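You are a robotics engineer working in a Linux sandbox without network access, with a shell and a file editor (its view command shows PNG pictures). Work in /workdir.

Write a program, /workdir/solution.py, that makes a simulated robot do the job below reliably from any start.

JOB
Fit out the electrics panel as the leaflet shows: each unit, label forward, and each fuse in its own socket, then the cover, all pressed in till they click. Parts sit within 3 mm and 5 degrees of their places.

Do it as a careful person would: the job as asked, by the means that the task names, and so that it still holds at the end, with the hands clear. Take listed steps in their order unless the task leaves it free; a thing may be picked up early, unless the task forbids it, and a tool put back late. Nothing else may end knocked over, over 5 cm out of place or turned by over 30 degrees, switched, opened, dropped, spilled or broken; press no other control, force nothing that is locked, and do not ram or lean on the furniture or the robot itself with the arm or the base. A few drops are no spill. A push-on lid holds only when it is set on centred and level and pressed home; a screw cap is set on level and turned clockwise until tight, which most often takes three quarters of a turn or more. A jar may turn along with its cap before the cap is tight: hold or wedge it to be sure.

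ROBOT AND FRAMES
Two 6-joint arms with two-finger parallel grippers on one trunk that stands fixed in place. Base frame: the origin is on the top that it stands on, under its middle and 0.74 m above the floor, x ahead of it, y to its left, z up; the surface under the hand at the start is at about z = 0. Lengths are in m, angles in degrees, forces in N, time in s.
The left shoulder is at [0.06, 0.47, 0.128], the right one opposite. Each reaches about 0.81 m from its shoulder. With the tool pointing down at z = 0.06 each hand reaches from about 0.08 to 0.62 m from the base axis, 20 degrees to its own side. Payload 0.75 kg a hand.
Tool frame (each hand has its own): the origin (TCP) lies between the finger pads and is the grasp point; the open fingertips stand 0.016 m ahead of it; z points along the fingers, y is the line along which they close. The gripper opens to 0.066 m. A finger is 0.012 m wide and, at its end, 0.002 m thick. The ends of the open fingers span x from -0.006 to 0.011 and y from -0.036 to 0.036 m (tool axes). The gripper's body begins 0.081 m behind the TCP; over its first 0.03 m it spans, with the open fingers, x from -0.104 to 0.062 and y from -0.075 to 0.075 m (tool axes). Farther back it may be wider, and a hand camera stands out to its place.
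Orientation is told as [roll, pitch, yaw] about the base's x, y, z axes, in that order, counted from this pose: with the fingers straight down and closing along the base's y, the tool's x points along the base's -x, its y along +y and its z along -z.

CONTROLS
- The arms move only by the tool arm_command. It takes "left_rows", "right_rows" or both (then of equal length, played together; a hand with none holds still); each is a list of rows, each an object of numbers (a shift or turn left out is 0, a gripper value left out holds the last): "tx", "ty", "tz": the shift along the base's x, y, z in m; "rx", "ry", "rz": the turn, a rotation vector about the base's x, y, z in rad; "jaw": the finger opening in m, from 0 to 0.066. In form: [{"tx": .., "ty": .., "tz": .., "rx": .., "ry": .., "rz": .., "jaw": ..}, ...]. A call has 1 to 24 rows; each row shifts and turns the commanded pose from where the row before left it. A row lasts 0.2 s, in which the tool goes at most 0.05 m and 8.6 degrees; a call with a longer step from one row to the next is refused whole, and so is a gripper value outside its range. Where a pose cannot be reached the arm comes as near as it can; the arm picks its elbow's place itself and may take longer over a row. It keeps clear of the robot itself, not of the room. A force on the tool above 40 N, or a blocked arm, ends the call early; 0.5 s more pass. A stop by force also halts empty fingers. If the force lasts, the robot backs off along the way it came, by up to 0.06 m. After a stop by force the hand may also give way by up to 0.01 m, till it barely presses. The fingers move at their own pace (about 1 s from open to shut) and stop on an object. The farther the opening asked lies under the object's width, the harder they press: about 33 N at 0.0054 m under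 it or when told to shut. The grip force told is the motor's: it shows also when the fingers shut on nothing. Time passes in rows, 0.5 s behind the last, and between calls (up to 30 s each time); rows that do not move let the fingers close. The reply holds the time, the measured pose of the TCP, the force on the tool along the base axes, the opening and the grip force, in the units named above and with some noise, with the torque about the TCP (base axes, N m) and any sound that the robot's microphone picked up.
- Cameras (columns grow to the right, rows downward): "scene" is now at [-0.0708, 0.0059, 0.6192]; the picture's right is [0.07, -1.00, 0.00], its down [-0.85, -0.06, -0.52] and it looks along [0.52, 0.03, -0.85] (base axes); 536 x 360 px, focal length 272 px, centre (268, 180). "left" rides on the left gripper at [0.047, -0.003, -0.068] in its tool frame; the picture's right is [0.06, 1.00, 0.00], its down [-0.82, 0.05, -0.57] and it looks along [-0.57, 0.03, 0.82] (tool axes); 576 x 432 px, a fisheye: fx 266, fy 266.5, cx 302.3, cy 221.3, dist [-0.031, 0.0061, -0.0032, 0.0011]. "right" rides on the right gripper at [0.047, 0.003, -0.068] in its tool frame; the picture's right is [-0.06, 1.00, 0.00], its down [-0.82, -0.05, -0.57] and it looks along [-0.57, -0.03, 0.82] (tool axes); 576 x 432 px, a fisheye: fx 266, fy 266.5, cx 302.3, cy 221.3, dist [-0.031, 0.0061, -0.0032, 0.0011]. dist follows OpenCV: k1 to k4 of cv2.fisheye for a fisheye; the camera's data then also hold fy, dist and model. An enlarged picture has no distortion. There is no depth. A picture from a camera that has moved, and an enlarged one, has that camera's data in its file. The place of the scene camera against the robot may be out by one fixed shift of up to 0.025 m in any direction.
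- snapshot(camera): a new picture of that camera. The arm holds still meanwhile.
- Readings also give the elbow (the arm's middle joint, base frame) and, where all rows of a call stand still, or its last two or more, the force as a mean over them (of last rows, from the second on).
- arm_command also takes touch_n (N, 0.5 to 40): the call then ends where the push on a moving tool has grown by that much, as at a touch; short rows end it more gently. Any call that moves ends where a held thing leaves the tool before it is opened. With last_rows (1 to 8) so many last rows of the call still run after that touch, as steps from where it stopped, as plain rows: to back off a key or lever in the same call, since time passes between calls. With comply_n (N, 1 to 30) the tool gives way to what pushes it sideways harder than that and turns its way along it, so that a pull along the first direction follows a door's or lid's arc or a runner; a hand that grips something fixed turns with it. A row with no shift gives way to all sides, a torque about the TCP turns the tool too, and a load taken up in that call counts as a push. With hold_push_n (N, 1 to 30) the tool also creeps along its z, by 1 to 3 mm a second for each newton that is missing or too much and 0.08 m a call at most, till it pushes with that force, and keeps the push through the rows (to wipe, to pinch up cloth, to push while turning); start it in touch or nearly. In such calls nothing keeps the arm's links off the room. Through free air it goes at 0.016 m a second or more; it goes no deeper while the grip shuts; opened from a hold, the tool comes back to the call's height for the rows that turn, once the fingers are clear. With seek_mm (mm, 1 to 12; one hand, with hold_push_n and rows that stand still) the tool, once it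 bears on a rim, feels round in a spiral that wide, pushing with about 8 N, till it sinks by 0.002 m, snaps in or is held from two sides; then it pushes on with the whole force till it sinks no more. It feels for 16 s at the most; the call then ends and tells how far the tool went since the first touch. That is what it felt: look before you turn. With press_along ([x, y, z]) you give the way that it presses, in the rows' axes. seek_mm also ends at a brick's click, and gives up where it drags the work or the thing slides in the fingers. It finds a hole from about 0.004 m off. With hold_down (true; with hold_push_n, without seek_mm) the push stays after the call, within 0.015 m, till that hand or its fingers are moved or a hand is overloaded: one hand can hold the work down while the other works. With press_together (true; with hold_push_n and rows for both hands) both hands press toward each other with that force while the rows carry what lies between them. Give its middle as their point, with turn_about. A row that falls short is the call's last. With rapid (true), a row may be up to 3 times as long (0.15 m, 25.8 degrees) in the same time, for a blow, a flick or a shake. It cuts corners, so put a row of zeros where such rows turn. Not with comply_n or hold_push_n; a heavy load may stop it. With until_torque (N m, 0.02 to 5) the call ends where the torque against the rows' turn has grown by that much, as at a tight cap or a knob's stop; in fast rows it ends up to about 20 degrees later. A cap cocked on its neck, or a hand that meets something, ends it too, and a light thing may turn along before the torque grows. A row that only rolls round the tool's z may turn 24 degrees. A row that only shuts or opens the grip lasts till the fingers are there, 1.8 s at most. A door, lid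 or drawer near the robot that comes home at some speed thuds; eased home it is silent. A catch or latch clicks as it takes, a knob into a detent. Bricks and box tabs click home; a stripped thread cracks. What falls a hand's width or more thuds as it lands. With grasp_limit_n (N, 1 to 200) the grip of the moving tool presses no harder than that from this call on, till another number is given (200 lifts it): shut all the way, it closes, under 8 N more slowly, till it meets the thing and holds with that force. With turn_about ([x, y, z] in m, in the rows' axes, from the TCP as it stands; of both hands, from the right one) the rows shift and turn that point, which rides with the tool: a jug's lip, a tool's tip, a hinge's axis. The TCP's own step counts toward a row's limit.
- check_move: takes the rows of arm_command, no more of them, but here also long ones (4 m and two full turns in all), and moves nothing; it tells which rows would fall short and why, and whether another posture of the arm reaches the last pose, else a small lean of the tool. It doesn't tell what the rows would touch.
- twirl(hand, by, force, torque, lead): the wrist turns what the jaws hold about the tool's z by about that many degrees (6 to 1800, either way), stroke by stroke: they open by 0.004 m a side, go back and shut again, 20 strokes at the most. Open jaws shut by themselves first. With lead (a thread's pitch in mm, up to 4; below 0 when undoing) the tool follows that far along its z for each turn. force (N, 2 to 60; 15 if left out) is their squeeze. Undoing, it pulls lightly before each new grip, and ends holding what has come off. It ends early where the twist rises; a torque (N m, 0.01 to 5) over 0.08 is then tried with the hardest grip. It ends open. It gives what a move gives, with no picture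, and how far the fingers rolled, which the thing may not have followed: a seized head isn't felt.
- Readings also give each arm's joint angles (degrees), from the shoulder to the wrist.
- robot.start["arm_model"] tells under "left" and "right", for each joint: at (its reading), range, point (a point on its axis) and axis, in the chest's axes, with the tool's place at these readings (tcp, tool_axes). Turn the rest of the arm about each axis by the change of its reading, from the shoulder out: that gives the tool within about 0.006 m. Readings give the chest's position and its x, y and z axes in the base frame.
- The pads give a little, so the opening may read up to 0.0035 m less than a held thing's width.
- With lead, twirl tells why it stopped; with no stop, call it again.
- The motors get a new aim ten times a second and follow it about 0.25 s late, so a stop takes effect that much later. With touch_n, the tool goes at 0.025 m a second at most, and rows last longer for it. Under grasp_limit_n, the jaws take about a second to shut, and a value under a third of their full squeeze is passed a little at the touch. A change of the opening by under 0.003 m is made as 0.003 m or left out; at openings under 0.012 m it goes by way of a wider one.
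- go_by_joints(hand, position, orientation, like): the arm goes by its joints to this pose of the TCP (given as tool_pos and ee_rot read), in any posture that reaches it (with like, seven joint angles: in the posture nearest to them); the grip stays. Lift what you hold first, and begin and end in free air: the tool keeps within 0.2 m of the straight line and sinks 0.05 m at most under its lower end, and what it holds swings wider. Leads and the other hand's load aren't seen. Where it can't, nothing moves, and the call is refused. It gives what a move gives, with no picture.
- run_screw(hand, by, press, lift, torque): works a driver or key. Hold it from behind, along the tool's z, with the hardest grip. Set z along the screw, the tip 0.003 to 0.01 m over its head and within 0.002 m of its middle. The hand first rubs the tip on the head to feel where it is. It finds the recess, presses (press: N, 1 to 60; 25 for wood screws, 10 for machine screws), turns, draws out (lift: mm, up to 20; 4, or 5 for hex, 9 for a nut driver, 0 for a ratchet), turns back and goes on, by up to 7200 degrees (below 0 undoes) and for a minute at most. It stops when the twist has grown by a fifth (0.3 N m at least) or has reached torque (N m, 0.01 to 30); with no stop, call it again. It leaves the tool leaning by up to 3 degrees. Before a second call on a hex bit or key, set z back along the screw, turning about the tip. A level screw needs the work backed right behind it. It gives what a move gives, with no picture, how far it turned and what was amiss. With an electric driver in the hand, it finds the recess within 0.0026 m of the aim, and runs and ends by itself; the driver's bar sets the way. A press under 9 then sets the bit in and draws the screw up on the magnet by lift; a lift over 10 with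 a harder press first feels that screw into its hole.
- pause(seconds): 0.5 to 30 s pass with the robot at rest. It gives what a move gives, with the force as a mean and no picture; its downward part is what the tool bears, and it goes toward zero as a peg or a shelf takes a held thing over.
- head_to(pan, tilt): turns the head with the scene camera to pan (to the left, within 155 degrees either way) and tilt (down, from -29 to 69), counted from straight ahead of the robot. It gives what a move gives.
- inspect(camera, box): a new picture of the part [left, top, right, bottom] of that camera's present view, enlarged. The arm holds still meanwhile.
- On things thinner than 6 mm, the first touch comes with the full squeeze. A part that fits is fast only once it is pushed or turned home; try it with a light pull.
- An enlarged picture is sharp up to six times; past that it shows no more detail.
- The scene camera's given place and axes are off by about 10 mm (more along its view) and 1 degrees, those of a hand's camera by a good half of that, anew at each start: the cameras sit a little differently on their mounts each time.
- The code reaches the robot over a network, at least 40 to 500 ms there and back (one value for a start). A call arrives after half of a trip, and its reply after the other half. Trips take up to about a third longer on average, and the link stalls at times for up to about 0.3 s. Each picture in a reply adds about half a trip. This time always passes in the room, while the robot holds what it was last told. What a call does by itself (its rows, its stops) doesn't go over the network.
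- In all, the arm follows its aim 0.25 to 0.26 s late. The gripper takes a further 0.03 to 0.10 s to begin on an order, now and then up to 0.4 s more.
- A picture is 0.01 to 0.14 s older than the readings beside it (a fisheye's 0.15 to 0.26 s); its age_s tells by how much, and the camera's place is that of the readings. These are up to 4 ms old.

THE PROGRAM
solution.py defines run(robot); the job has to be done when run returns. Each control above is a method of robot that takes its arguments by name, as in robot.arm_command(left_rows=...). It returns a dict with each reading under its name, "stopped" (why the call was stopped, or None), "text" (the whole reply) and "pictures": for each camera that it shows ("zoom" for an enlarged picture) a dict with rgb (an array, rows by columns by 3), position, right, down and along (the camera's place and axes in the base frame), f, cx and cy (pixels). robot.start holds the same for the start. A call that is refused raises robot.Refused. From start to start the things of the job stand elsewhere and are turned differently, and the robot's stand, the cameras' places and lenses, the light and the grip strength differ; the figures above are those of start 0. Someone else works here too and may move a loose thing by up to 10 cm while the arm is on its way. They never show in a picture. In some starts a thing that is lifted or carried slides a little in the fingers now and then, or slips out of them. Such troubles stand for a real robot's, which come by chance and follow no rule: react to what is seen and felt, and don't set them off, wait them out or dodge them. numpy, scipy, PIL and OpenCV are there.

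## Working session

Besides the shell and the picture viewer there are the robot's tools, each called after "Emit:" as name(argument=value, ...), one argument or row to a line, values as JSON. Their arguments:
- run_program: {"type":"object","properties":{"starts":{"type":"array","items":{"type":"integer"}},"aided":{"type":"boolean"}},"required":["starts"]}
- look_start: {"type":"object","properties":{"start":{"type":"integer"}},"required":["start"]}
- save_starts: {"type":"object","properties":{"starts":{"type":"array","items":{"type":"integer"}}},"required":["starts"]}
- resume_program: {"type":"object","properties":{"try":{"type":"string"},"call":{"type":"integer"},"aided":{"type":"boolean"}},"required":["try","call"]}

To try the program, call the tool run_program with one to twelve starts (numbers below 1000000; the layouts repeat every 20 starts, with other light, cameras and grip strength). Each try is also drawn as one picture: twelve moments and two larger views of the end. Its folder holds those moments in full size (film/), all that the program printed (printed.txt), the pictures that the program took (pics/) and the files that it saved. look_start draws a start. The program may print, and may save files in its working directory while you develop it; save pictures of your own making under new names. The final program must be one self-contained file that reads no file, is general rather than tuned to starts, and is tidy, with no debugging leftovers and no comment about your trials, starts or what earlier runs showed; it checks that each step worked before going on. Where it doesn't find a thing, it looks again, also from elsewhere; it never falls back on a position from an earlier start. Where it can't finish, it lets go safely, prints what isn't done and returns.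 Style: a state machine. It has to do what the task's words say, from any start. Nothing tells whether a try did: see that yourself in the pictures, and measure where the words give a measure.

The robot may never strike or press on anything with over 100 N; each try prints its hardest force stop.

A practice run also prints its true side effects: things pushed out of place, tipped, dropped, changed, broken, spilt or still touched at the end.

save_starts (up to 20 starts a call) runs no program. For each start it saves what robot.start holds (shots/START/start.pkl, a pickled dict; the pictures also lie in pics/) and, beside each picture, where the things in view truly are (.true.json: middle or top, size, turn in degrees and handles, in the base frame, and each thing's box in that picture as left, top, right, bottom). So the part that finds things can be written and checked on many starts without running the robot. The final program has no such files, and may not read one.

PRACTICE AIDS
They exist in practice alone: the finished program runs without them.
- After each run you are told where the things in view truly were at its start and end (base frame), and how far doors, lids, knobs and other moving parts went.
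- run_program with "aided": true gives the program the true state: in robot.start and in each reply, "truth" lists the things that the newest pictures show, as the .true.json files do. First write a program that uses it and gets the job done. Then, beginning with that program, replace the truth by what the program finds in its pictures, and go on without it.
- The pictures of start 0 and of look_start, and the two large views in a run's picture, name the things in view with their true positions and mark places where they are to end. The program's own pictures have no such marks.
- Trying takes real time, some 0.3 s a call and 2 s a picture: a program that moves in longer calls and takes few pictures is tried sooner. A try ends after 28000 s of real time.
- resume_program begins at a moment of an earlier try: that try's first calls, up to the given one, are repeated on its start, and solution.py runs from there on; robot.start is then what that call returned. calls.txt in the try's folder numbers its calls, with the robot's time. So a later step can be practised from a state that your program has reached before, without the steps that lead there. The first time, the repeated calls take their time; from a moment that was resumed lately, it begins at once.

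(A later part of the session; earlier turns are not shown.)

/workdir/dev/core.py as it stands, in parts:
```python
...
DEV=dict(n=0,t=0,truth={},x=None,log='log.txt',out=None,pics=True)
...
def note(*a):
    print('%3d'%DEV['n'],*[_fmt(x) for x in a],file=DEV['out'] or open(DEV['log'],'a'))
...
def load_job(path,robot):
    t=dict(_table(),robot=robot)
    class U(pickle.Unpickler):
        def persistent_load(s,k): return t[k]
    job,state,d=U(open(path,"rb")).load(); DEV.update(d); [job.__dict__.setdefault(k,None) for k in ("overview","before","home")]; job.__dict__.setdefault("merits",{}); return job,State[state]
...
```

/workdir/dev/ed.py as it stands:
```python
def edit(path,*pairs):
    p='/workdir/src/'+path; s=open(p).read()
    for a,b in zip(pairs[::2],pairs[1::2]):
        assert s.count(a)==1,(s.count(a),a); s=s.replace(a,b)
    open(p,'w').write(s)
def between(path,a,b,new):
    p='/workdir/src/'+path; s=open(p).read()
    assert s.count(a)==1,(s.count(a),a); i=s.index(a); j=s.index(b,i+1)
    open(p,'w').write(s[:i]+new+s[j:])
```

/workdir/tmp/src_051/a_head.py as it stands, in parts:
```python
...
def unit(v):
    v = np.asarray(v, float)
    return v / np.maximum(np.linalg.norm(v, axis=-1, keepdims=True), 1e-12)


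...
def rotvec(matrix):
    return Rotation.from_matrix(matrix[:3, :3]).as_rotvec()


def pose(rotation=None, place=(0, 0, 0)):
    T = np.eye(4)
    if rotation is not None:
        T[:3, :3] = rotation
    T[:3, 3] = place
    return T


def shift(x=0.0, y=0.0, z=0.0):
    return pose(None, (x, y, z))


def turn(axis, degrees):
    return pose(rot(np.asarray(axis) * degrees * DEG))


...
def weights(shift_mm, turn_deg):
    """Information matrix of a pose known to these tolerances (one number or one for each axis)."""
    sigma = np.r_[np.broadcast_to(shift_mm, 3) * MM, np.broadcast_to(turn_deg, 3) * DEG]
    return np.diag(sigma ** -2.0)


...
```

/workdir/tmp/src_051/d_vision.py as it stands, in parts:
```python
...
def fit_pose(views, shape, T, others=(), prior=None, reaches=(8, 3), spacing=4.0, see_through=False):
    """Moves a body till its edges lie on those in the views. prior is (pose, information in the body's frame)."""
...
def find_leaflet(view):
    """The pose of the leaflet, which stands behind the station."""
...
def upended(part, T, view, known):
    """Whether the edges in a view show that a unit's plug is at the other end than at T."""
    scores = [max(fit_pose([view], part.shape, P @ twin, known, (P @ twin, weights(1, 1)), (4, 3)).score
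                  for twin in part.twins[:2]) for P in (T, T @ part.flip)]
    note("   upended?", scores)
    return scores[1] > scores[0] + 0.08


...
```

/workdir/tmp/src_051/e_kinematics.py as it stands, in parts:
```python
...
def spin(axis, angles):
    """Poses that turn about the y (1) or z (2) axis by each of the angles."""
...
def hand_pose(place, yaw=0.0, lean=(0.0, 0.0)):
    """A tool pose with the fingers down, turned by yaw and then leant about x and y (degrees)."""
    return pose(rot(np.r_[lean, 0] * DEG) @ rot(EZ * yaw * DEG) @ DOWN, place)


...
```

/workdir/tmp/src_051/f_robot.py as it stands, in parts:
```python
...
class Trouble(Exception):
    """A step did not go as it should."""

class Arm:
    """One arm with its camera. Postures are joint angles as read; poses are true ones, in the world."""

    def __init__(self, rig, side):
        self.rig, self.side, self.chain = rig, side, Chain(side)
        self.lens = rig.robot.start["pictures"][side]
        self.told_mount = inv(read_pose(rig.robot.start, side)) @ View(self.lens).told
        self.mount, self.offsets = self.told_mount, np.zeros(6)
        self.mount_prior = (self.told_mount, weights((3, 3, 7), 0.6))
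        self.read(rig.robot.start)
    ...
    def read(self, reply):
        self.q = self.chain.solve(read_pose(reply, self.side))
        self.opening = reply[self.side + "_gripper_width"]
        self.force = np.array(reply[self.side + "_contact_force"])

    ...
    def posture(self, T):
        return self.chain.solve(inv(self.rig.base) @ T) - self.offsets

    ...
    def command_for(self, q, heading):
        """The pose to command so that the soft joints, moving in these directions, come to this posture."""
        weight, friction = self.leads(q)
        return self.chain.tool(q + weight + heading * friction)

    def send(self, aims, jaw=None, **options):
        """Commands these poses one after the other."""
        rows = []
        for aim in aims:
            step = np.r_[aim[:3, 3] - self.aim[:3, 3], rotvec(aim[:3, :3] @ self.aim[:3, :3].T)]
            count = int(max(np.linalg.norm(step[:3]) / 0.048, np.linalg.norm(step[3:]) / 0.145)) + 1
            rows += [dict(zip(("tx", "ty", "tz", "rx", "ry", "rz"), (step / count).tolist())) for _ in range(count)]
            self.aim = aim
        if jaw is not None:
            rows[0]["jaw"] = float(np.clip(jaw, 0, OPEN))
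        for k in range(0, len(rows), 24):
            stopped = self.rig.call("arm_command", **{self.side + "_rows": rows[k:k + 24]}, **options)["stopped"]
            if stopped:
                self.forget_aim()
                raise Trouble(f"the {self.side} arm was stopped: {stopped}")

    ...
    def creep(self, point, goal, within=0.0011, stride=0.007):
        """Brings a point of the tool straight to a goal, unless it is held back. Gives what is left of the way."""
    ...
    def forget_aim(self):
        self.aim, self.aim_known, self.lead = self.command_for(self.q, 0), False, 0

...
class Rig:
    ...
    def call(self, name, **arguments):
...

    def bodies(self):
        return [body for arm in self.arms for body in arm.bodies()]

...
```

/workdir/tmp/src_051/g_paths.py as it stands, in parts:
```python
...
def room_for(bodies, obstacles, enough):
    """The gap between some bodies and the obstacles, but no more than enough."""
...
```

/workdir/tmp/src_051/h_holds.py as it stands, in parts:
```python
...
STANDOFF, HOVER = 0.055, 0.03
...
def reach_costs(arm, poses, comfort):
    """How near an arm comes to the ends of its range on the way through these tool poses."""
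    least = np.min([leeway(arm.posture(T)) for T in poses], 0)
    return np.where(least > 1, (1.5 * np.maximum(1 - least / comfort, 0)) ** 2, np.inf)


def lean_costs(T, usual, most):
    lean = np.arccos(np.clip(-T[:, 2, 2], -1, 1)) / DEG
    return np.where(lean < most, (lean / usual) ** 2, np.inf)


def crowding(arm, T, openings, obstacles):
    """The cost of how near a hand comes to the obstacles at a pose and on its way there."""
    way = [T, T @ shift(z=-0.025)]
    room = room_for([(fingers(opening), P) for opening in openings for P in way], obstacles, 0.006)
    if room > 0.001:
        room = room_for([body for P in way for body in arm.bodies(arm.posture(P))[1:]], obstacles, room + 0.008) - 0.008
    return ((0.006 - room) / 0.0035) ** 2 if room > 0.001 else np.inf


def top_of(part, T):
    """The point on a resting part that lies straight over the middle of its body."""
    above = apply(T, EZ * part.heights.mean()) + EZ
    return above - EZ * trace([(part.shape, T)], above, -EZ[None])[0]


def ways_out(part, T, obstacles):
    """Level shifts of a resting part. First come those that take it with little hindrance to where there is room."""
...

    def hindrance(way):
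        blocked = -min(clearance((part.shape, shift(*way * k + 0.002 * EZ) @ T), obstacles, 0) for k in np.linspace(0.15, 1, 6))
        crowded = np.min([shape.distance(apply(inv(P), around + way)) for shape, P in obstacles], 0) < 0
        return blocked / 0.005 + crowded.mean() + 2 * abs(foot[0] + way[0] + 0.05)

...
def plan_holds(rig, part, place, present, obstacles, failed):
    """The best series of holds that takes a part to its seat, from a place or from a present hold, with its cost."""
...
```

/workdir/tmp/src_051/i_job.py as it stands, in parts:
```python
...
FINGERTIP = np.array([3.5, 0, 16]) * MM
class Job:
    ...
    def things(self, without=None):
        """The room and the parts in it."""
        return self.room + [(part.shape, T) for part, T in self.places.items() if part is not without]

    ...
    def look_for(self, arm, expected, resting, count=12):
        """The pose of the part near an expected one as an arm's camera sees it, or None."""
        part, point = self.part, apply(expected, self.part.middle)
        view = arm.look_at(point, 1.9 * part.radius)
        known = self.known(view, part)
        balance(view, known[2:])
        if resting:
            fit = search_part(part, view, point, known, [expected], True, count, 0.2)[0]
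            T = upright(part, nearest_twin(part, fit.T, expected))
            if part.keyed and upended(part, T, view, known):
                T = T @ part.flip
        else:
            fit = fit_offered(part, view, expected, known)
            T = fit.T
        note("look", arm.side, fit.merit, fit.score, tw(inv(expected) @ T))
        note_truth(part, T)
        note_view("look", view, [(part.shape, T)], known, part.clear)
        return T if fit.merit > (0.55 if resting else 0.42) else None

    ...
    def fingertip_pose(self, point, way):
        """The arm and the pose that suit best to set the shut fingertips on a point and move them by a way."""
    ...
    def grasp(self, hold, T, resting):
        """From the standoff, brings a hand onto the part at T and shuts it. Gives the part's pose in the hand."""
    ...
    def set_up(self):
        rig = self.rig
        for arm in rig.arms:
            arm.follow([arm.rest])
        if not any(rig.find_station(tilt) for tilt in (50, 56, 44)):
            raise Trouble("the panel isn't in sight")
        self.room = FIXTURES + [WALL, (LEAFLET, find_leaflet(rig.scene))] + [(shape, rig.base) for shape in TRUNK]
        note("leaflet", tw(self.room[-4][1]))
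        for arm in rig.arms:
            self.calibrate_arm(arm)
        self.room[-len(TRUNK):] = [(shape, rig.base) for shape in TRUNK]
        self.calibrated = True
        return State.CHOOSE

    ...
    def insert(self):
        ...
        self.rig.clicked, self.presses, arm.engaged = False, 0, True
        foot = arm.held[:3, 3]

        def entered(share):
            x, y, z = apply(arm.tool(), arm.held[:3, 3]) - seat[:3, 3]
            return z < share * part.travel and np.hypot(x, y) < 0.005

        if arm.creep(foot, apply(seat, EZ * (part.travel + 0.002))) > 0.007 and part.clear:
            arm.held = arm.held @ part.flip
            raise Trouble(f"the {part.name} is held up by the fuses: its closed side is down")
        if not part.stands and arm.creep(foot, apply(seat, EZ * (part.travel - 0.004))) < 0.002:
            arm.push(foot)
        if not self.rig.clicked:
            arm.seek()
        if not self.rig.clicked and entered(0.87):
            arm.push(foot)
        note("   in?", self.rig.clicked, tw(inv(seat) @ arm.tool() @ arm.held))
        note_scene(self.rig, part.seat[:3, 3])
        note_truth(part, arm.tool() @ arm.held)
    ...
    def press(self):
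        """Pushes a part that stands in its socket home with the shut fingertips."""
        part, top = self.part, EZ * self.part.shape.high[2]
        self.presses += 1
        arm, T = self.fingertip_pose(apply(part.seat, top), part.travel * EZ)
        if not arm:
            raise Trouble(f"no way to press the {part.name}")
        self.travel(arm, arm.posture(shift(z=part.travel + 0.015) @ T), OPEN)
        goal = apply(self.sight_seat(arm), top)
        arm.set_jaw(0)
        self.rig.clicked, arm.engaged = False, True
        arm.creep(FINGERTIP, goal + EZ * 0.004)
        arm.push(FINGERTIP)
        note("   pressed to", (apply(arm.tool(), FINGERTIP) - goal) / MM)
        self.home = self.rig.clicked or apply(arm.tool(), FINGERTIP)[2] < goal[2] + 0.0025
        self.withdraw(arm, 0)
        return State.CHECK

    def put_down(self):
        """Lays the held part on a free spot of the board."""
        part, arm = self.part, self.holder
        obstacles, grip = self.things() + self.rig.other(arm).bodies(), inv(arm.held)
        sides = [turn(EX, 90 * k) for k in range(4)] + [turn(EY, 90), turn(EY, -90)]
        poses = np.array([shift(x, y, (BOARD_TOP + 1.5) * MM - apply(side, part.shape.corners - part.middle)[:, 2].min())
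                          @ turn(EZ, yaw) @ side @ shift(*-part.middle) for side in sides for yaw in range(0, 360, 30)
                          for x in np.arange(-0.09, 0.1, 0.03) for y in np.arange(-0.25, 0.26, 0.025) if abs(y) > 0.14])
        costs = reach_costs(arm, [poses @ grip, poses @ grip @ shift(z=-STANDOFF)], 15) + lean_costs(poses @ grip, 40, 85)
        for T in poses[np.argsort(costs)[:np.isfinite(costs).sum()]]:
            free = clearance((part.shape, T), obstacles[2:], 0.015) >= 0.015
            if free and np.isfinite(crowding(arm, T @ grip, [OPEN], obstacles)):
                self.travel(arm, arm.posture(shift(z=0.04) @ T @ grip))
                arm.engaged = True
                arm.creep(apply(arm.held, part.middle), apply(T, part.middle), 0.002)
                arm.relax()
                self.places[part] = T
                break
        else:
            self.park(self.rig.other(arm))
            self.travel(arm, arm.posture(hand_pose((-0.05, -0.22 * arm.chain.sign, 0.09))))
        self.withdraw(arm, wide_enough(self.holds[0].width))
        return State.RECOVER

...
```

View /workdir/tmp/m.png

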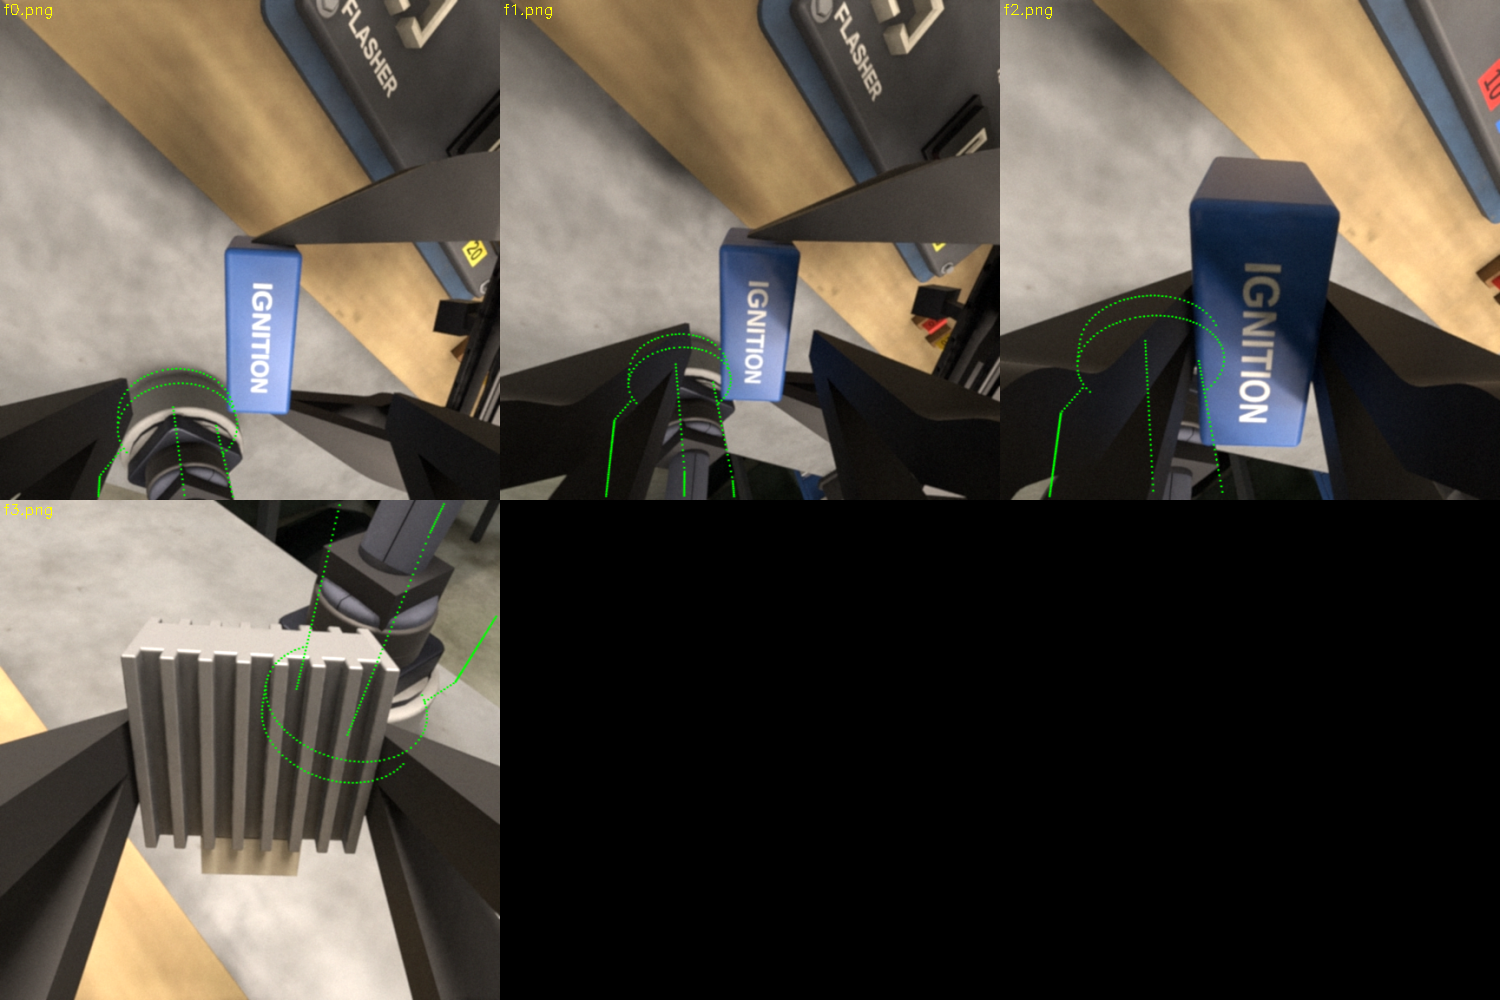

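```bash
cd /workdir; export OMP_NUM_THREADS=1; diff tmp/src_037/d_vision.py src/d_vision.py | grep "^>" | cut -c1-110 | grep "def " ; diff tmp/src_037/i_job.py src/i_job.py | grep -c "^>"; grep -n "def read_key" -A30 src/i_job.py | tail -12; grep -n "def fingertip_pose" -A14 src/i_job.py; grep -n "def drag" -A22 src/i_job.py; grep -n "===== FIND flasher\|===== PICK flasher" runs/053_start509/log.txt; sed -n 305,313p runs/052_start509/calls.txt
```

```text
> def upended(part, T, view, known):
> def rib_shows(part, T, view):
>     def lead(i, j):
35
253-            note_view("show", facing(view, apply(T, part.middle), part.radius / 100), [(part.shape, seen)], known)
254-            if fit.merit > 0.42 and margin > 0.14:
255-                arm.held = inv(arm.tool()) @ nearest_twin(part, T, seen)
256-                self.key_known = True
257-                return
258-            costs[towards @ unit(apply(inv(T), eye)) > np.cos(25 * DEG)] = np.inf
259-        raise Trouble(f"the key of the {part.name} doesn't show")
260-
261-    def sight_seat(self, arm):
262-        """Where the part's seat lies by an arm's own readings, from a picture of the panel."""
263-        view = arm.enlarge(WIDE_BOX)
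264-        others = [(part.shape, T) for part, T in self.places.items() if not part.clear] + arm.bodies()[:1] + arm.cargo()
297:    def fingertip_pose(self, point, way):
298-        """The arm and the pose that suit best to set the shut fingertips on a point and move them by a way."""
299-        poses = np.array([hand_pose(point, yaw, lean) @ shift(*-FINGERTIP)
300-                          for yaw in range(0, 360, 15) for lean in ((0, 0), (15, 0), (-15, 0), (0, 15), (0, -15))])
301-        options = []
302-        for arm in self.rig.arms:
303-            costs = reach_costs(arm, [poses, poses @ shift(z=-STANDOFF), shift(*way) @ poses], 15) + lean_costs(poses, 25, 50)
304-            costs += np.abs(arm.posture(poses) - arm.q).mean(1)
305-            options += [(cost + max(crowding(arm, P, [0], self.things(self.part)) for P in (T, shift(*way) @ T)), arm, T)
306-                        for cost, T in zip(costs, poses) if cost < costs.min() + 3]
307-        cost, arm, T = min(options, key=lambda option: option[0], default=(np.inf, None, None))
308-        return (arm, T) if np.isfinite(cost) else (None, None)
309-
310-    def grasp(self, hold, T, resting):
311-        """From the standoff, brings a hand onto the part at T and shuts it. Gives the part's pose in the hand."""
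416:    def drag(self):
417-        """Slides a part that can't be taken where it lies to a freer spot, with the shut fingertips on its top."""
418-        part, place, obstacles = self.part, self.places[self.part], self.things(self.part)
419-        ways = ways_out(part, place, obstacles)
420-        way = next((way for way in ways[:8] if plan_holds(self.rig, part, shift(*way) @ place, None, obstacles, [])[1]), ways[0])
421-        arm, T = self.fingertip_pose(top_of(part, place), way)
422-        if not arm:
423-            self.refute(f"the {part.name} is out of reach")
424-        top = top_of(part, self.look_closely(arm, T))
425-        note("drag", arm.side, top / MM, way / MM)
426-        arm.set_jaw(0)
427-        arm.engaged = True
428-        arm.follow(arm.line(pose(T[:3, :3], top + 0.014 * EZ) @ shift(*-FINGERTIP)), 0.6)
429-        arm.creep(FINGERTIP, top - 0.001 * EZ)
430-        arm.wipe(way)
431-        note("   dragged", (apply(arm.tool(), FINGERTIP) - top) / MM, arm.force)
432-        self.withdraw(arm, 0)
433-        self.attempts += 1
434-        return State.RECOVER
435-
436-    def inspect(self):
437-        arm = self.holder
438-        self.park(self.rig.other(arm))
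357:271 ===== FIND flasher relay 457.70 real 430
367:274 ===== PICK flasher relay 457.70 real 438
305 510.6 s arm_command
306 510.6 s inspect
307 511.3 s inspect
308 514.7 s arm_command
309 518.4 s arm_command
310 518.4 s inspect
311 518.5 s inspect
312 518.6 s inspect
313 518.7 s inspect
```

```bash
cd /workdir/dev; python - <<'E'
from ed import *
edit('d_vision.py','''    """Whether the edges in a view show that a unit's plug is at the other end than at T."""
    scores = [max(fit_pose([view], part.shape, P @ twin, known, (P @ twin, weights(1, 1)), (4, 3)).score
                  for twin in part.twins[:2]) for P in (T, T @ part.flip)]
''','''    """Whether the edges in a view show that a square unit's plug is at the other end than at T."""
    if part.round or not part.keyed:
        return False
    scores = [max(fit_pose([view], part.shape, P @ twin, known, (P @ twin, weights(1, 1)), (4, 3)).score
                  for twin in part.twins) for P in (T, T @ part.flip)]
''')
edit('i_job.py','''            if part.keyed and upended(part, T, view, known):
                T = T @ part.flip''','''            if upended(part, T, view, known):
                T = T @ part.flip''',
'''        if part.keyed and upended(part, T, view, known):
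            T, self''','''        if upended(part, T, view, known):
            T, self''',
'''        raise Trouble(f"the key of the {part.name} doesn't show")
''','''        arm.held = arm.held @ part.flip
        raise Trouble(f"the key of the {part.name} doesn't show: its plug may be at the other end")
''')
E
cd ..; export OMP_NUM_THREADS=1; cat > dev/t74.py <<'E'
# reach near the mast
from t18 import *
import io
class R: start=None
DEV['out']=io.StringIO()
job,_=load_job('runs/053_start509/ckpt/274.pkl',R()); DEV['out']=io.StringIO()
part=job.part; rig=job.rig
def lying(x,y,yaw):  # base frame
    return shift(x-0.2945,y,0.015)@turn(EZ,yaw)@turn(EY,90)@shift(*-part.middle)
for x,y,yaw in ((0.052,0.011,62),(0.052,0.011,118),(0.06,0,90),(0.066,0,90),(0.075,0,90),(0.04,0.04,135),(0.0,0.06,0),(0.07,0,0)):
    P=job.places[part]=lying(x,y,yaw); ob=job.things(part); t=time.time()
    c,h=plan_holds(rig,part,P,None,ob,[])
    ways=ways_out(part,P,ob); top=top_of(part,P)
    arm,T=job.fingertip_pose(top,ways[0])
    print(x,y,yaw,'plan %.1f'%c,len(h),'way',ways[0]/MM,'drag',arm and (arm.side,T[:3,2]),'%.1fs'%(time.time()-t))
    best=[]
    for d in (0,0.008,0.016):
      tp=top_of(part,P@shift(z=d))
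      for lean in (15,30,45):
        ok=0
        for a in range(0,360,45):
          for yaw_ in range(0,360,15):
            T=hand_pose(tp,yaw_,lean*np.array([np.cos(a*DEG),np.sin(a*DEG)]))@shift(*-FINGERTIP)
            for arm in rig.arms:
                if np.isfinite(reach_costs(arm,[T[None],T[None]@shift(z=-STANDOFF)],15)[0]) and np.isfinite(crowding(arm,T,[0],ob)): ok+=1
        best.append(ok)
    print('    feasible',best)
E
timeout 500 python dev/t74.py
```

```text
0.052 0.011 62 plan inf 0 way [70.  0.  0.] drag None 1.8s
    feasible [0, 45, 71, 0, 50, 71, 6, 59, 65]
0.052 0.011 118 plan inf 0 way [60.62 35.    0.  ] drag None 1.7s
    feasible [0, 17, 69, 0, 17, 63, 0, 15, 60]
0.06 0 90 plan 7.0 2 way [60.62 35.    0.  ] drag None 2.0s
    feasible [0, 64, 73, 0, 58, 71, 0, 53, 71]
0.066 0 90 plan 7.2 2 way [ 35.   -60.62   0.  ] drag None 1.9s
    feasible [0, 78, 66, 0, 68, 67, 4, 65, 66]
0.075 0 90 plan 5.4 2 way [35.   60.62  0.  ] drag ('right', array([-0.26,  0.  , -0.97])) 2.0s
    feasible [10, 106, 64, 16, 90, 64, 19, 91, 64]
0.04 0.04 135 plan 11.0 3 way [35.   60.62  0.  ] drag None 2.0s
    feasible [0, 17, 61, 0, 14, 56, 0, 15, 52]
0.0 0.06 0 plan inf 0 way [35.   60.62  0.  ] drag None 1.4s
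    feasible [0, 6, 32, 0, 11, 47, 0, 15, 51]
0.07 0 0 plan 3.9 3 way [35.   60.62  0.  ] drag ('left', array([-0.26,  0.  , -0.97])) 3.2s
    feasible [16, 116, 64, 62, 119, 62, 91, 117, 58]
```

```bash
cd /workdir/dev; python - <<'E'
from ed import *
between('i_job.py','    def fingertip_pose(self','    def grasp(self','''    def fingertip_pose(self, point, way, most_lean):
        """The arm and the pose that suit best to set the shut fingertips on a point and move them by a way."""
        leans = [(0, 0)] + [lean * R[:2, 0] for lean in (15, 30, 45) for R in spin(2, np.arange(8) * 45 * DEG)]
        poses = np.array([hand_pose(point, yaw, lean) @ shift(*-FINGERTIP) for yaw in range(0, 360, 15) for lean in leans])
        options, least, best = [], np.inf, (None, None)
        for arm in self.rig.arms:
            costs = reach_costs(arm, [poses, poses @ shift(z=-STANDOFF), shift(*way) @ poses], 15)
            costs += lean_costs(poses, 25, most_lean) + np.abs(arm.posture(poses) - arm.q).mean(1)
            options += [(cost, arm, T) for cost, T in zip(costs, poses)]
        for cost, arm, T in sorted(options, key=lambda option: option[0]):
            if cost < least:
                cost += max(crowding(arm, P, [0], self.things(self.part)) for P in (T, shift(*way) @ T))
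            if cost < least:
                least, best = cost, (arm, T)
        return best

''')
edit('i_job.py','self.fingertip_pose(top_of(part, place), way)','self.fingertip_pose(top_of(part, place), way, 50)',
'part.travel * EZ)\n        if not arm','part.travel * EZ, 20)\n        if not arm',
''' + lean_costs(poses @ grip, 40, 85)
''',''' + lean_costs(poses @ grip, 40, 85)
        costs += 5 * part.round * (poses[:, 2, 2] > -0.5)  # On its top, the round unit can't roll away.
''')
edit('h_holds.py','''    def hindrance(way):''','''    if part.round and abs(T[2, 2]) < 0.5:
        # Any other way than along its axis, it would roll.
        ways = np.outer((1, -1), unit(T[:3, 2] * (1, 1, 0)))

    def hindrance(way):''')
E
cd ..; python - <<'E'
p='src/h_holds.py'; s=open(p).read(); s=s.replace('0.04)])\n\n    if part.round and','0.04)])\n    if part.round and'); open(p,'w').write(s)
E
grep -n "def ways_out" -A18 src/h_holds.py; cat > tmp/cfg.py <<'E'
resume='053_start509/ckpt/271.pkl'
def edit(job,state):
    for arm in job.rig.arms: arm.read(robot_start); arm.forget_aim()
    job.places.pop(job.part,None); job.attempts=2; job.before=job.overview
    job.todo=[]
E
```

```text
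114:def ways_out(part, T, obstacles):
115-    """Level shifts of a resting part. First come those that take it with little hindrance to where there is room."""
116-    ways = spin(2, np.arange(12) * 30 * DEG)[:, :3, 0]
117-    foot = np.r_[apply(T, part.middle)[:2], apply(T, part.shape.corners)[:, 2].min() + 0.004]
118-    around = np.vstack([foot + ways * (part.radius + margin) for margin in (0.005, 0.02, 0.04)])
119-    if part.round and abs(T[2, 2]) < 0.5:
120-        # Any other way than along its axis, it would roll.
121-        ways = np.outer((1, -1), unit(T[:3, 2] * (1, 1, 0)))
122-
123-    def hindrance(way):
124-        blocked = -min(clearance((part.shape, shift(*way * k + 0.002 * EZ) @ T), obstacles, 0) for k in np.linspace(0.15, 1, 6))
125-        crowded = np.min([shape.distance(apply(inv(P), around + way)) for shape, P in obstacles], 0) < 0
126-        return blocked / 0.005 + crowded.mean() + 2 * abs(foot[0] + way[0] + 0.05)
127-
128-    return sorted([*0.035 * ways, *0.07 * ways], key=hindrance)
129-
130-
131-@functools.cache
132-def air():
```

Emit:
resume_program(
  try="052_start509",
  call=309,
  aided=true,
)

```text
start 509: the program ran to its end; ended at 867 s after 158 calls; force stops 0; side effects: none; picture: runs/054_start509/film.png
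truly, at the start (base frame, m): ignition unit middle [0.317, -0.274, 0.026], turned 54.0 degrees; voltage regulator middle [0.265, 0.318, 0.02], turned -83.0 degrees; starter relay middle [0.46, 0.026, 0.014], turned -22.0 degrees; flasher relay middle [0.276, -0.198, 0.029], turned 163.0 degrees; red fuse middle [0.214, -0.16, 0.029], turned -90.0 degrees; blue fuse middle [0.279, 0.165, 0.029], turned -90.0 degrees; yellow fuse middle [0.214, -0.205, 0.029], turned -90.0 degrees; fuse cover middle [0.412, 0.214, 0.026], turned -67.0 degrees; electrics panel middle [0.295, 0.0, 0.034], turned -90.0 degrees; electrics board middle [0.294, 0.0, 0.014], turned -90.0 degrees; electrics leaflet middle [0.579, -0.006, 0.133], turned -89.0 degrees
truly, at the end (base frame, m): ignition unit middle [0.324, 0.062, 0.069], turned -90.0 degrees; voltage regulator middle [0.324, -0.014, 0.067], turned -90.0 degrees; starter relay middle [0.324, -0.074, 0.061], turned -90.0 degrees; flasher relay middle [0.052, 0.011, 0.015], turned 152.0 degrees; red fuse middle [0.214, -0.16, 0.029], turned -90.0 degrees; blue fuse middle [0.279, 0.165, 0.029], turned -90.0 degrees; yellow fuse middle [0.214, -0.205, 0.029], turned -90.0 degrees; fuse cover middle [0.412, 0.214, 0.026], turned -67.0 degrees
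Not done: flasher relay, red fuse, blue fuse, yellow fuse, fuse cover
```

```bash
cd /workdir; cut -c1-170 runs/054_start509/log.txt | grep -v "creep" | head -70; ls runs/054_start509/dbg | grep jpg | grep look | tr '\n' ' '
```

```text
271 ===== FIND flasher relay 0 real 0
272 overview flasher relay ()
276 changes ([-0.23 0.02 0.02] [0.06 -0.08 0.02] [0.16 0.03 0.02])
277 zoom flasher relay 1.05 [-242 11 15]
277    truth  flasher relay est-true [0.39 0.28 -0.18] tilt 89.9/90 yaw 151.8/152 true-seat [-216 -57 -48]
277 ===== PICK flasher relay 0 real 9
277 ===== DRAG flasher relay 0 real 10
277 plan flasher relay 1.49 4 -0.30 -0.30 [0.00 0.00] ((right [0.00 -1.00 0.00] [1.00 0.00 0.00] [0.00 0.00 28]) (left [0.00 -0.00 -1.00] [-0.00 -1.00 0.00] [0.00 -0.00 2
279 look left 0.85 0.43 [0.64 -2.03 -0.72 -0.15 0.23 -0.00]
279    truth  flasher relay est-true [-0.66 0.02 -1.95] tilt 89.8/90 yaw 152.1/152 true-seat [-216 -57 -48]
279 drag left [-240 16 28] [33 62 0.00]
281    TEXT left hand out of reach, approached as far as the arm can: row 3 (row 3: the arm would meet the robot's body; short by 0.016 m and 0.0 degrees)
282    TEXT left hand out of reach, approached as far as the arm can: row 1 (row 1: the arm would meet the robot's body; short by 0.011 m and 1.0 degrees)
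283    dragged [36 62 -12] [1.70 -8.30 -1.90]
285 ===== RECOVER flasher relay 544.40 real 27
285 ===== FIND flasher relay 544.40 real 27
287 overview flasher relay (0.68)
288 zoom flasher relay 1.07 [-242 11 14]
288    truth  flasher relay est-true [0.52 0.25 -0.84] tilt 90.4/90 yaw 151.8/152 true-seat [-216 -57 -48]
288 ===== PICK flasher relay 548.90 real 33
288 ===== DRAG flasher relay 548.90 real 34
288 plan flasher relay 1.49 4 -0.30 -0.30 [0.00 0.00] ((right [0.00 -1.00 0.00] [1.00 0.00 0.00] [0.00 0.00 28]) (left [0.00 -0.00 -1.00] [-0.00 -1.00 0.00] [0.00 -0.00 2
290 look left 0.90 0.56 [0.59 -2.05 -0.65 -0.47 -0.10 0.00]
290    truth  flasher relay est-true [-0.34 -0.05 -1.70] tilt 90.0/90 yaw 151.7/152 true-seat [-216 -57 -48]
290 drag left [-240 16 28] [33 62 -0.00]
292    TEXT left hand out of reach, approached as far as the arm can: row 3 (row 3: the arm would meet the robot's body; short by 0.013 m and 0.0 degrees)
293    TEXT left hand out of reach, approached as far as the arm can: row 1 (row 1: the arm would meet the robot's body; short by 0.014 m and 1.0 degrees)
294    dragged [35 63 -12] [3.00 -8.20 -2.50]
296 ===== RECOVER flasher relay 569.50 real 53
296 ===== FIND flasher relay 569.50 real 53
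298 overview flasher relay (0.68)
299 zoom flasher relay 1.10 [-242 11 14]
299    truth  flasher relay est-true [0.60 0.30 -1.03] tilt 90.0/90 yaw -28.0/152 true-seat [-216 -57 -48]
299 ===== PICK flasher relay 573.80 real 59
299 ===== DRAG flasher relay 573.80 real 60
299 plan flasher relay 1.49 4 -0.30 -0.30 [0.00 0.00] ((right [0.00 1.00 0.00] [-1.00 0.00 0.00] [0.00 0.00 28]) (left [0.00 -0.00 -1.00] [-0.00 -1.00 0.00] [0.00 -0.00 2
301 look left 0.86 0.53 [-1.43 1.24 -0.49 0.10 0.30 0.00]
301    truth  flasher relay est-true [-0.81 0.49 -1.18] tilt 89.9/90 yaw -28.4/152 true-seat [-216 -57 -48]
301 drag left [-240 17 29] [33 62 0.00]
303    TEXT left hand out of reach, approached as far as the arm can: row 3 (row 3: the arm would meet the robot's body; short by 0.013 m and 0.0 degrees)
304    TEXT left hand out of reach, approached as far as the arm can: row 1 (row 1: the arm would meet the robot's body; short by 0.01 m and 1.0 degrees)
305    dragged [36 63 -14] [2.30 -8.30 -2.00]
307 ===== RECOVER flasher relay 594.50 real 78
307 ===== FIND flasher relay 594.50 real 78
309 overview flasher relay (0.65)
310 zoom flasher relay 1.06 [-242 11 15]
310    truth  flasher relay est-true [0.49 0.29 -0.42] tilt 89.8/90 yaw -28.1/152 true-seat [-216 -57 -48]
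310 ===== PICK flasher relay 598.80 real 83
310 ===== DRAG flasher relay 598.80 real 83
310 plan flasher relay 1.51 4 -0.28 -0.30 [0.00 0.00] ((right [0.00 1.00 0.00] [-1.00 0.00 0.00] [0.00 0.00 28]) (left [0.00 -0.00 -1.00] [-0.00 -1.00 0.00] [0.00 -0.00 2
312 look left 0.83 0.49 [-0.87 1.66 -0.74 -0.14 0.36 -0.00]
312    truth  flasher relay est-true [-0.48 -0.02 -1.69] tilt 89.9/90 yaw -28.4/152 true-seat [-216 -57 -48]
312 drag left [-240 16 28] [33 62 0.00]
314    TEXT left hand out of reach, approached as far as the arm can: row 3 (row 3: the arm would meet the robot's body; short by 0.013 m and 0.0 degrees)
315    TEXT left hand out of reach, approached as far as the arm can: row 1 (row 1: the arm would meet the robot's body; short by 0.013 m and 1.0 degrees)
316    TEXT left hand out of reach, approached as far as the arm can: row 1 (row 1: the arm would meet the robot's body; short by 0.0 m and 0.0 degrees)
316    dragged [7.97 -1.04 24] [0.00 -1.10 1.90]
318 ===== RECOVER flasher relay 617.70 real 99
318 ===== FIND flasher relay 617.70 real 99
320 overview flasher relay (0.68)
321 zoom flasher relay 1.08 [-242 11 14]
321    truth  flasher relay est-true [0.54 0.27 -0.85] tilt 90.2/90 yaw -28.1/152 true-seat [-216 -57 -48]
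321 ===== PICK flasher relay 622.60 real 105
321 ===== DRAG flasher relay 622.60 real 105
321 plan flasher relay 1.49 4 -0.30 -0.30 [0.00 0.00] ((right [0.00 1.00 0.00] [-1.00 0.00 0.00] [0.00 0.00 28]) (left [0.00 -0.00 -1.00] [-0.00 -1.00 0.00] [0.00 -0.00 2
323 look left 0.86 0.43 [-0.28 2.53 -0.79 0.44 -0.20 -0.00]
323    truth  flasher relay est-true [-0.18 -0.26 -2.28] tilt 89.8/90 yaw -27.9/152 true-seat [-216 -57 -48]
323 drag left [-240 16 28] [33 62 -0.00]
325    TEXT left hand out of reach, approached as far as the arm can: row 4 (row 4: the arm would meet the robot's body; short by 0.014 m and 0.0 degrees)
326    TEXT left hand out of reach, approached as far as the arm can: row 1 (row 1: the arm would meet the robot's body; short by 0.013 m and 1.0 degrees)
279_look.jpg 290_look.jpg 301_look.jpg 312_look.jpg 323_look.jpg 334_look.jpg 345_look.jpg 356_look.jpg 367_look.jpg 378_look.jpg 389_look.jpg 400_look.jpg 411_look.jpg 422_look.jpg 
```

```bash
cd /workdir; cat > tmp/cfg.py <<'E'
resume='053_start509/ckpt/271.pkl'
def edit(job,state):
    rig=job.rig; part=job.part
    for arm in rig.arms: arm.read(robot_start); arm.forget_aim()
    P=shift(-0.242,0.011,0.015)@turn(EZ,62)@turn(EY,90)@shift(*-part.middle); ob=job.things(part)
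    first=True
    for d in (0,0.009,0.016):
      tp=top_of(part,P@shift(z=d))
      for lean in (30,45,60):
        res=[]
        for a in range(0,360,45):
          for yaw in range(0,360,30):
            T=hand_pose(tp,yaw,lean*np.array([np.cos(a*DEG),np.sin(a*DEG)]))@shift(*-FINGERTIP)
            for arm in rig.arms:
                if np.isfinite(reach_costs(arm,[T[None],T[None]@shift(z=-STANDOFF)],15)[0]) and np.isfinite(crowding(arm,T,[0],ob)):
                    rows=[]; aim=arm.aim
                    for G in (T@shift(z=-0.1),T):
                        A=arm.command_for(arm.posture(G),0); st=np.r_[A[:3,3]-aim[:3,3],rotvec(A[:3,:3]@aim[:3,:3].T)]; aim=A
                        rows.append(dict(zip(("tx","ty","tz","rx","ry","rz"),st.tolist()),jaw=0.0))
                    r=rig.robot.check_move(**{arm.side+'_rows':rows})
                    if first: note(list(r),r['text'][:500]); first=False
                    m=re.findall(r'short by ([\d.]+)',r['text'])
                    res.append('%s%d/%d:%s'%(arm.side[0],a,yaw,'ok' if not m else '%.0f'%(1000*float(m[-1]))))
                    if not m and len(res)<3: note(r['text'][:200])
        note(d*1000,lean,' '.join(res))
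    return State.DONE
E
```

```text
(no output)
```

Emit:
resume_program(
  try="052_start509",
  call=309,
  aided=true,
)

```text
start 509: the program ran to its end; ended at 531 s after 181 calls; force stops 0; side effects: none; picture: runs/055_start509/film.png
truly, at the start (base frame, m): ignition unit middle [0.317, -0.274, 0.026], turned 54.0 degrees; voltage regulator middle [0.265, 0.318, 0.02], turned -83.0 degrees; starter relay middle [0.46, 0.026, 0.014], turned -22.0 degrees; flasher relay middle [0.276, -0.198, 0.029], turned 163.0 degrees; red fuse middle [0.214, -0.16, 0.029], turned -90.0 degrees; blue fuse middle [0.279, 0.165, 0.029], turned -90.0 degrees; yellow fuse middle [0.214, -0.205, 0.029], turned -90.0 degrees; fuse cover middle [0.412, 0.214, 0.026], turned -67.0 degrees; electrics panel middle [0.295, 0.0, 0.034], turned -90.0 degrees; electrics board middle [0.294, 0.0, 0.014], turned -90.0 degrees; electrics leaflet middle [0.579, -0.006, 0.133], turned -89.0 degrees
truly, at the end (base frame, m): ignition unit middle [0.324, 0.062, 0.069], turned -90.0 degrees; voltage regulator middle [0.324, -0.014, 0.067], turned -90.0 degrees; starter relay middle [0.324, -0.074, 0.061], turned -90.0 degrees; flasher relay middle [0.052, 0.011, 0.015], turned 152.0 degrees; red fuse middle [0.214, -0.16, 0.029], turned -90.0 degrees; blue fuse middle [0.279, 0.165, 0.029], turned -90.0 degrees; yellow fuse middle [0.214, -0.205, 0.029], turned -90.0 degrees; fuse cover middle [0.412, 0.214, 0.026], turned -67.0 degrees
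Not done: flasher relay, red fuse, blue fuse, yellow fuse, fuse cover
```

```bash
cd /workdir; cut -c1-700 runs/055_start509/log.txt | head -40
```

```text
271 (stopped text left hand would fall short truth pictures) left hand would fall short: row 2 (row 2: the arm would meet the robot's body; short by 0.017 m and 0.0 degrees; no clear posture reaches the last pose from here)
271 every row is in reach
271 0 30 l45/300:17 r45/300:ok l90/0:4 r90/0:ok l90/30:12 r90/30:ok l90/60:8 r90/60:ok l90/90:13 r90/90:ok r90/120:ok l90/150:114 r90/150:ok l90/240:10 l90/270:11 r90/270:ok l90/300:10 r90/300:ok l90/330:12 r90/330:ok l135/60:17 l135/150:78 l135/330:3
271 every row is in reach
271 every row is in reach
271 0 45 r45/0:ok r45/30:ok r45/60:ok r45/90:ok r45/120:ok r45/180:ok r45/240:ok r45/270:ok l90/60:8 r90/60:ok l90/90:6 r90/90:ok r90/120:ok l90/150:99 r90/150:ok l90/180:6 r90/180:ok l90/210:10 r90/210:94 l90/240:7 l90/270:6 r90/270:ok l90/300:11 r90/300:ok l135/0:5 l135/90:12 l135/120:6 l135/180:ok l135/210:17 l135/240:18 l135/270:16 l135/300:6 l135/330:6
271 every row is in reach
271 0 60 r45/120:ok l135/240:19
271 every row is in reach
271 9.00 30 l45/210:ok r45/210:74 l90/0:ok r90/0:ok l90/30:10 r90/30:ok l90/60:8 r90/60:ok l90/90:6 r90/90:ok r90/120:ok l90/150:109 r90/150:ok l90/240:7 l90/270:7 r90/270:ok l90/300:10 r90/300:ok l90/330:11 r90/330:ok l135/0:ok l135/60:15 l135/90:8 l135/150:75 l135/180:ok l135/300:5 l135/330:5
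271 every row is in reach
271 every row is in reach
271 9.00 45 r45/0:ok r45/30:ok r45/60:ok r45/90:ok r45/120:ok r45/240:ok r45/270:ok l90/60:7 r90/60:ok l90/90:4 r90/90:ok r90/120:ok l90/150:95 r90/150:ok l90/180:ok r90/180:ok l90/210:6 r90/210:97 l90/240:6 l90/270:6 r90/270:ok l90/300:11 r90/300:ok l135/0:ok l135/90:14 l135/120:8 l135/180:ok l135/210:6 l135/240:12 l135/270:16 l135/300:8 l135/330:6
271 every row is in reach
271 9.00 60 r45/120:ok l135/240:9
271 every row is in reach
271 every row is in reach
271 16.00 30 l90/0:ok r90/0:ok l90/30:ok r90/30:ok l90/60:7 r90/60:ok l90/90:6 r90/90:ok r90/120:ok l90/150:107 r90/150:ok l90/240:6 l90/270:7 r90/270:ok l90/300:10 r90/300:ok l90/330:11 r90/330:ok l135/0:ok l135/30:ok l135/60:12 l135/90:9 l135/150:72 l135/180:ok l135/240:9 l135/270:11 l135/300:6 l135/330:5
271 every row is in reach
271 every row is in reach
271 16.00 45 r45/0:ok r45/30:ok r45/60:ok r45/90:ok r45/120:ok r45/240:ok r45/270:ok l90/60:4 r90/60:ok l90/90:4 r90/90:ok r90/120:ok l90/150:92 r90/150:ok l90/180:ok r90/180:ok l90/210:ok r90/210:99 l90/240:ok l90/270:6 r90/270:ok l90/300:10 r90/300:ok l135/0:ok l135/90:9 l135/120:8 l135/180:ok l135/210:ok l135/240:6 l135/270:11 l135/300:8 l135/330:5
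271 every row is in reach
271 every row is in reach
271 16.00 60 r45/120:ok l135/240:ok
```

```bash
cd /workdir; grep -c "robot's body" runs/0[345][0-3]*/log.txt runs/04[8]*/log.txt | grep -v ":0" | tr '\n' ' '; grep -n "def send" -A22 src/f_robot.py; cd dev; python - <<'E'
from ed import *
edit('f_robot.py','''class Arm:
''','''def rows_between(A, B, longest=(0.048, 0.145)):
    """The rows of a command that lead from one pose to another, in steps no longer than this (m, rad)."""
    step = np.r_[B[:3, 3] - A[:3, 3], rotvec(B[:3, :3] @ A[:3, :3].T)]
    count = int(np.max(np.linalg.norm(step.reshape(2, 3), axis=1) / longest)) + 1
    return [dict(zip(("tx", "ty", "tz", "rx", "ry", "rz"), (step / count).tolist())) for _ in range(count)]


class Arm:
''')
between('f_robot.py','            step = np.r_[aim[:3, 3] - self.aim[:3, 3]','            self.aim = aim\n','            rows += rows_between(self.aim, aim)\n')
edit('f_robot.py','''    def send(self''','''    def permitted(self, T, opening):
        """Whether the robot, which keeps clear of its own body, lets the hand come to a pose."""
        if room_for(self.bodies(self.posture(T), opening)[:2], self.rig.trunk(), 0.04) >= 0.04:
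            return True
        aims = [self.aim] + [self.command_for(self.posture(P), 0) for P in (T @ shift(z=-0.1), T)]
        rows = [dict(row, jaw=float(opening)) for A, B in itertools.pairwise(aims) for row in rows_between(A, B, np.inf)]
        return "fall short" not in self.rig.call("check_move", **{self.side + "_rows": rows})["text"]

    def send(self''','''    def bodies(self):
        return [body for''','''    def trunk(self):
        return [(shape, self.base) for shape in TRUNK]

    def bodies(self):
        return [body for''')
edit('h_holds.py','''    return ((0.006 - room) / 0.0035) ** 2 if room > 0.001 else np.inf''','''    return ((0.006 - room) / 0.0035) ** 2 if room > 0.001 and arm.permitted(T, max(openings)) else np.inf''')
edit('i_job.py','''find_leaflet(rig.scene))] + [(shape, rig.base) for shape in TRUNK]''','''find_leaflet(rig.scene))] + rig.trunk()''',
'''self.room[-len(TRUNK):] = [(shape, rig.base) for shape in TRUNK]''','''self.room[-len(TRUNK):] = rig.trunk()''',
'''        arm.creep(FINGERTIP, top - 0.001 * EZ)
''','''        if arm.creep(FINGERTIP, top - 0.001 * EZ) > 0.008:
            raise Trouble(f"something is in the way of the {arm.side} hand")
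''')
E
cd ..; cat > tmp/cfg.py <<'E'
resume='053_start509/ckpt/271.pkl'
def edit(job,state):
    for arm in job.rig.arms: arm.read(robot_start); arm.forget_aim()
    job.places.pop(job.part,None); job.attempts=2; job.before=job.overview
    job.todo=[]
E
```

```text
68:    def send(self, aims, jaw=None, **options):
69-        """Commands these poses one after the other."""
70-        rows = []
71-        for aim in aims:
72-            step = np.r_[aim[:3, 3] - self.aim[:3, 3], rotvec(aim[:3, :3] @ self.aim[:3, :3].T)]
73-            count = int(max(np.linalg.norm(step[:3]) / 0.048, np.linalg.norm(step[3:]) / 0.145)) + 1
74-            rows += [dict(zip(("tx", "ty", "tz", "rx", "ry", "rz"), (step / count).tolist())) for _ in range(count)]
75-            self.aim = aim
76-        if jaw is not None:
77-            rows[0]["jaw"] = float(np.clip(jaw, 0, OPEN))
78-        for k in range(0, len(rows), 24):
79-            stopped = self.rig.call("arm_command", **{self.side + "_rows": rows[k:k + 24]}, **options)["stopped"]
80-            if stopped:
81-                self.forget_aim()
82-                raise Trouble(f"the {self.side} arm was stopped: {stopped}")
83-
84-    def follow(self, postures, pace=1.0, jaw=None):
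85-        """Goes through postures, straight in joint space, and leaves the motors slack at the last."""
86-        aims, start = [], self.q
87-        for goal in postures:
88-            probe = self.chain.tool(np.linspace(start, goal, 7))
89-            speed = np.max([gap(a, b) for a, b in zip(probe, probe[1:])], 0) * 6 / (0.036, 7.5)
90-            heading = np.clip((goal - start) / (0.08 * DEG), -1, 1)
```

Emit:
resume_program(
  try="052_start509",
  call=309,
  aided=true,
)

```text
start 509: the program ran to its end; ended at 782 s after 315 calls; force stops 0; side effects: none; picture: runs/056_start509/film.png
truly, at the start (base frame, m): ignition unit middle [0.317, -0.274, 0.026], turned 54.0 degrees; voltage regulator middle [0.265, 0.318, 0.02], turned -83.0 degrees; starter relay middle [0.46, 0.026, 0.014], turned -22.0 degrees; flasher relay middle [0.276, -0.198, 0.029], turned 163.0 degrees; red fuse middle [0.214, -0.16, 0.029], turned -90.0 degrees; blue fuse middle [0.279, 0.165, 0.029], turned -90.0 degrees; yellow fuse middle [0.214, -0.205, 0.029], turned -90.0 degrees; fuse cover middle [0.412, 0.214, 0.026], turned -67.0 degrees; electrics panel middle [0.295, 0.0, 0.034], turned -90.0 degrees; electrics board middle [0.294, 0.0, 0.014], turned -90.0 degrees; electrics leaflet middle [0.579, -0.006, 0.133], turned -89.0 degrees
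truly, at the end (base frame, m): ignition unit middle [0.324, 0.062, 0.069], turned -90.0 degrees; voltage regulator middle [0.324, -0.014, 0.067], turned -90.0 degrees; starter relay middle [0.324, -0.074, 0.061], turned -90.0 degrees; flasher relay middle [0.268, 0.068, 0.063], turned -90.0 degrees; red fuse middle [0.214, -0.16, 0.029], turned -90.0 degrees; yellow fuse middle [0.214, -0.205, 0.029], turned -90.0 degrees; fuse cover middle [0.412, 0.214, 0.026], turned -67.0 degrees
insert: the flasher relay has slid in the fingers
Not done: red fuse, blue fuse, yellow fuse, fuse cover
```

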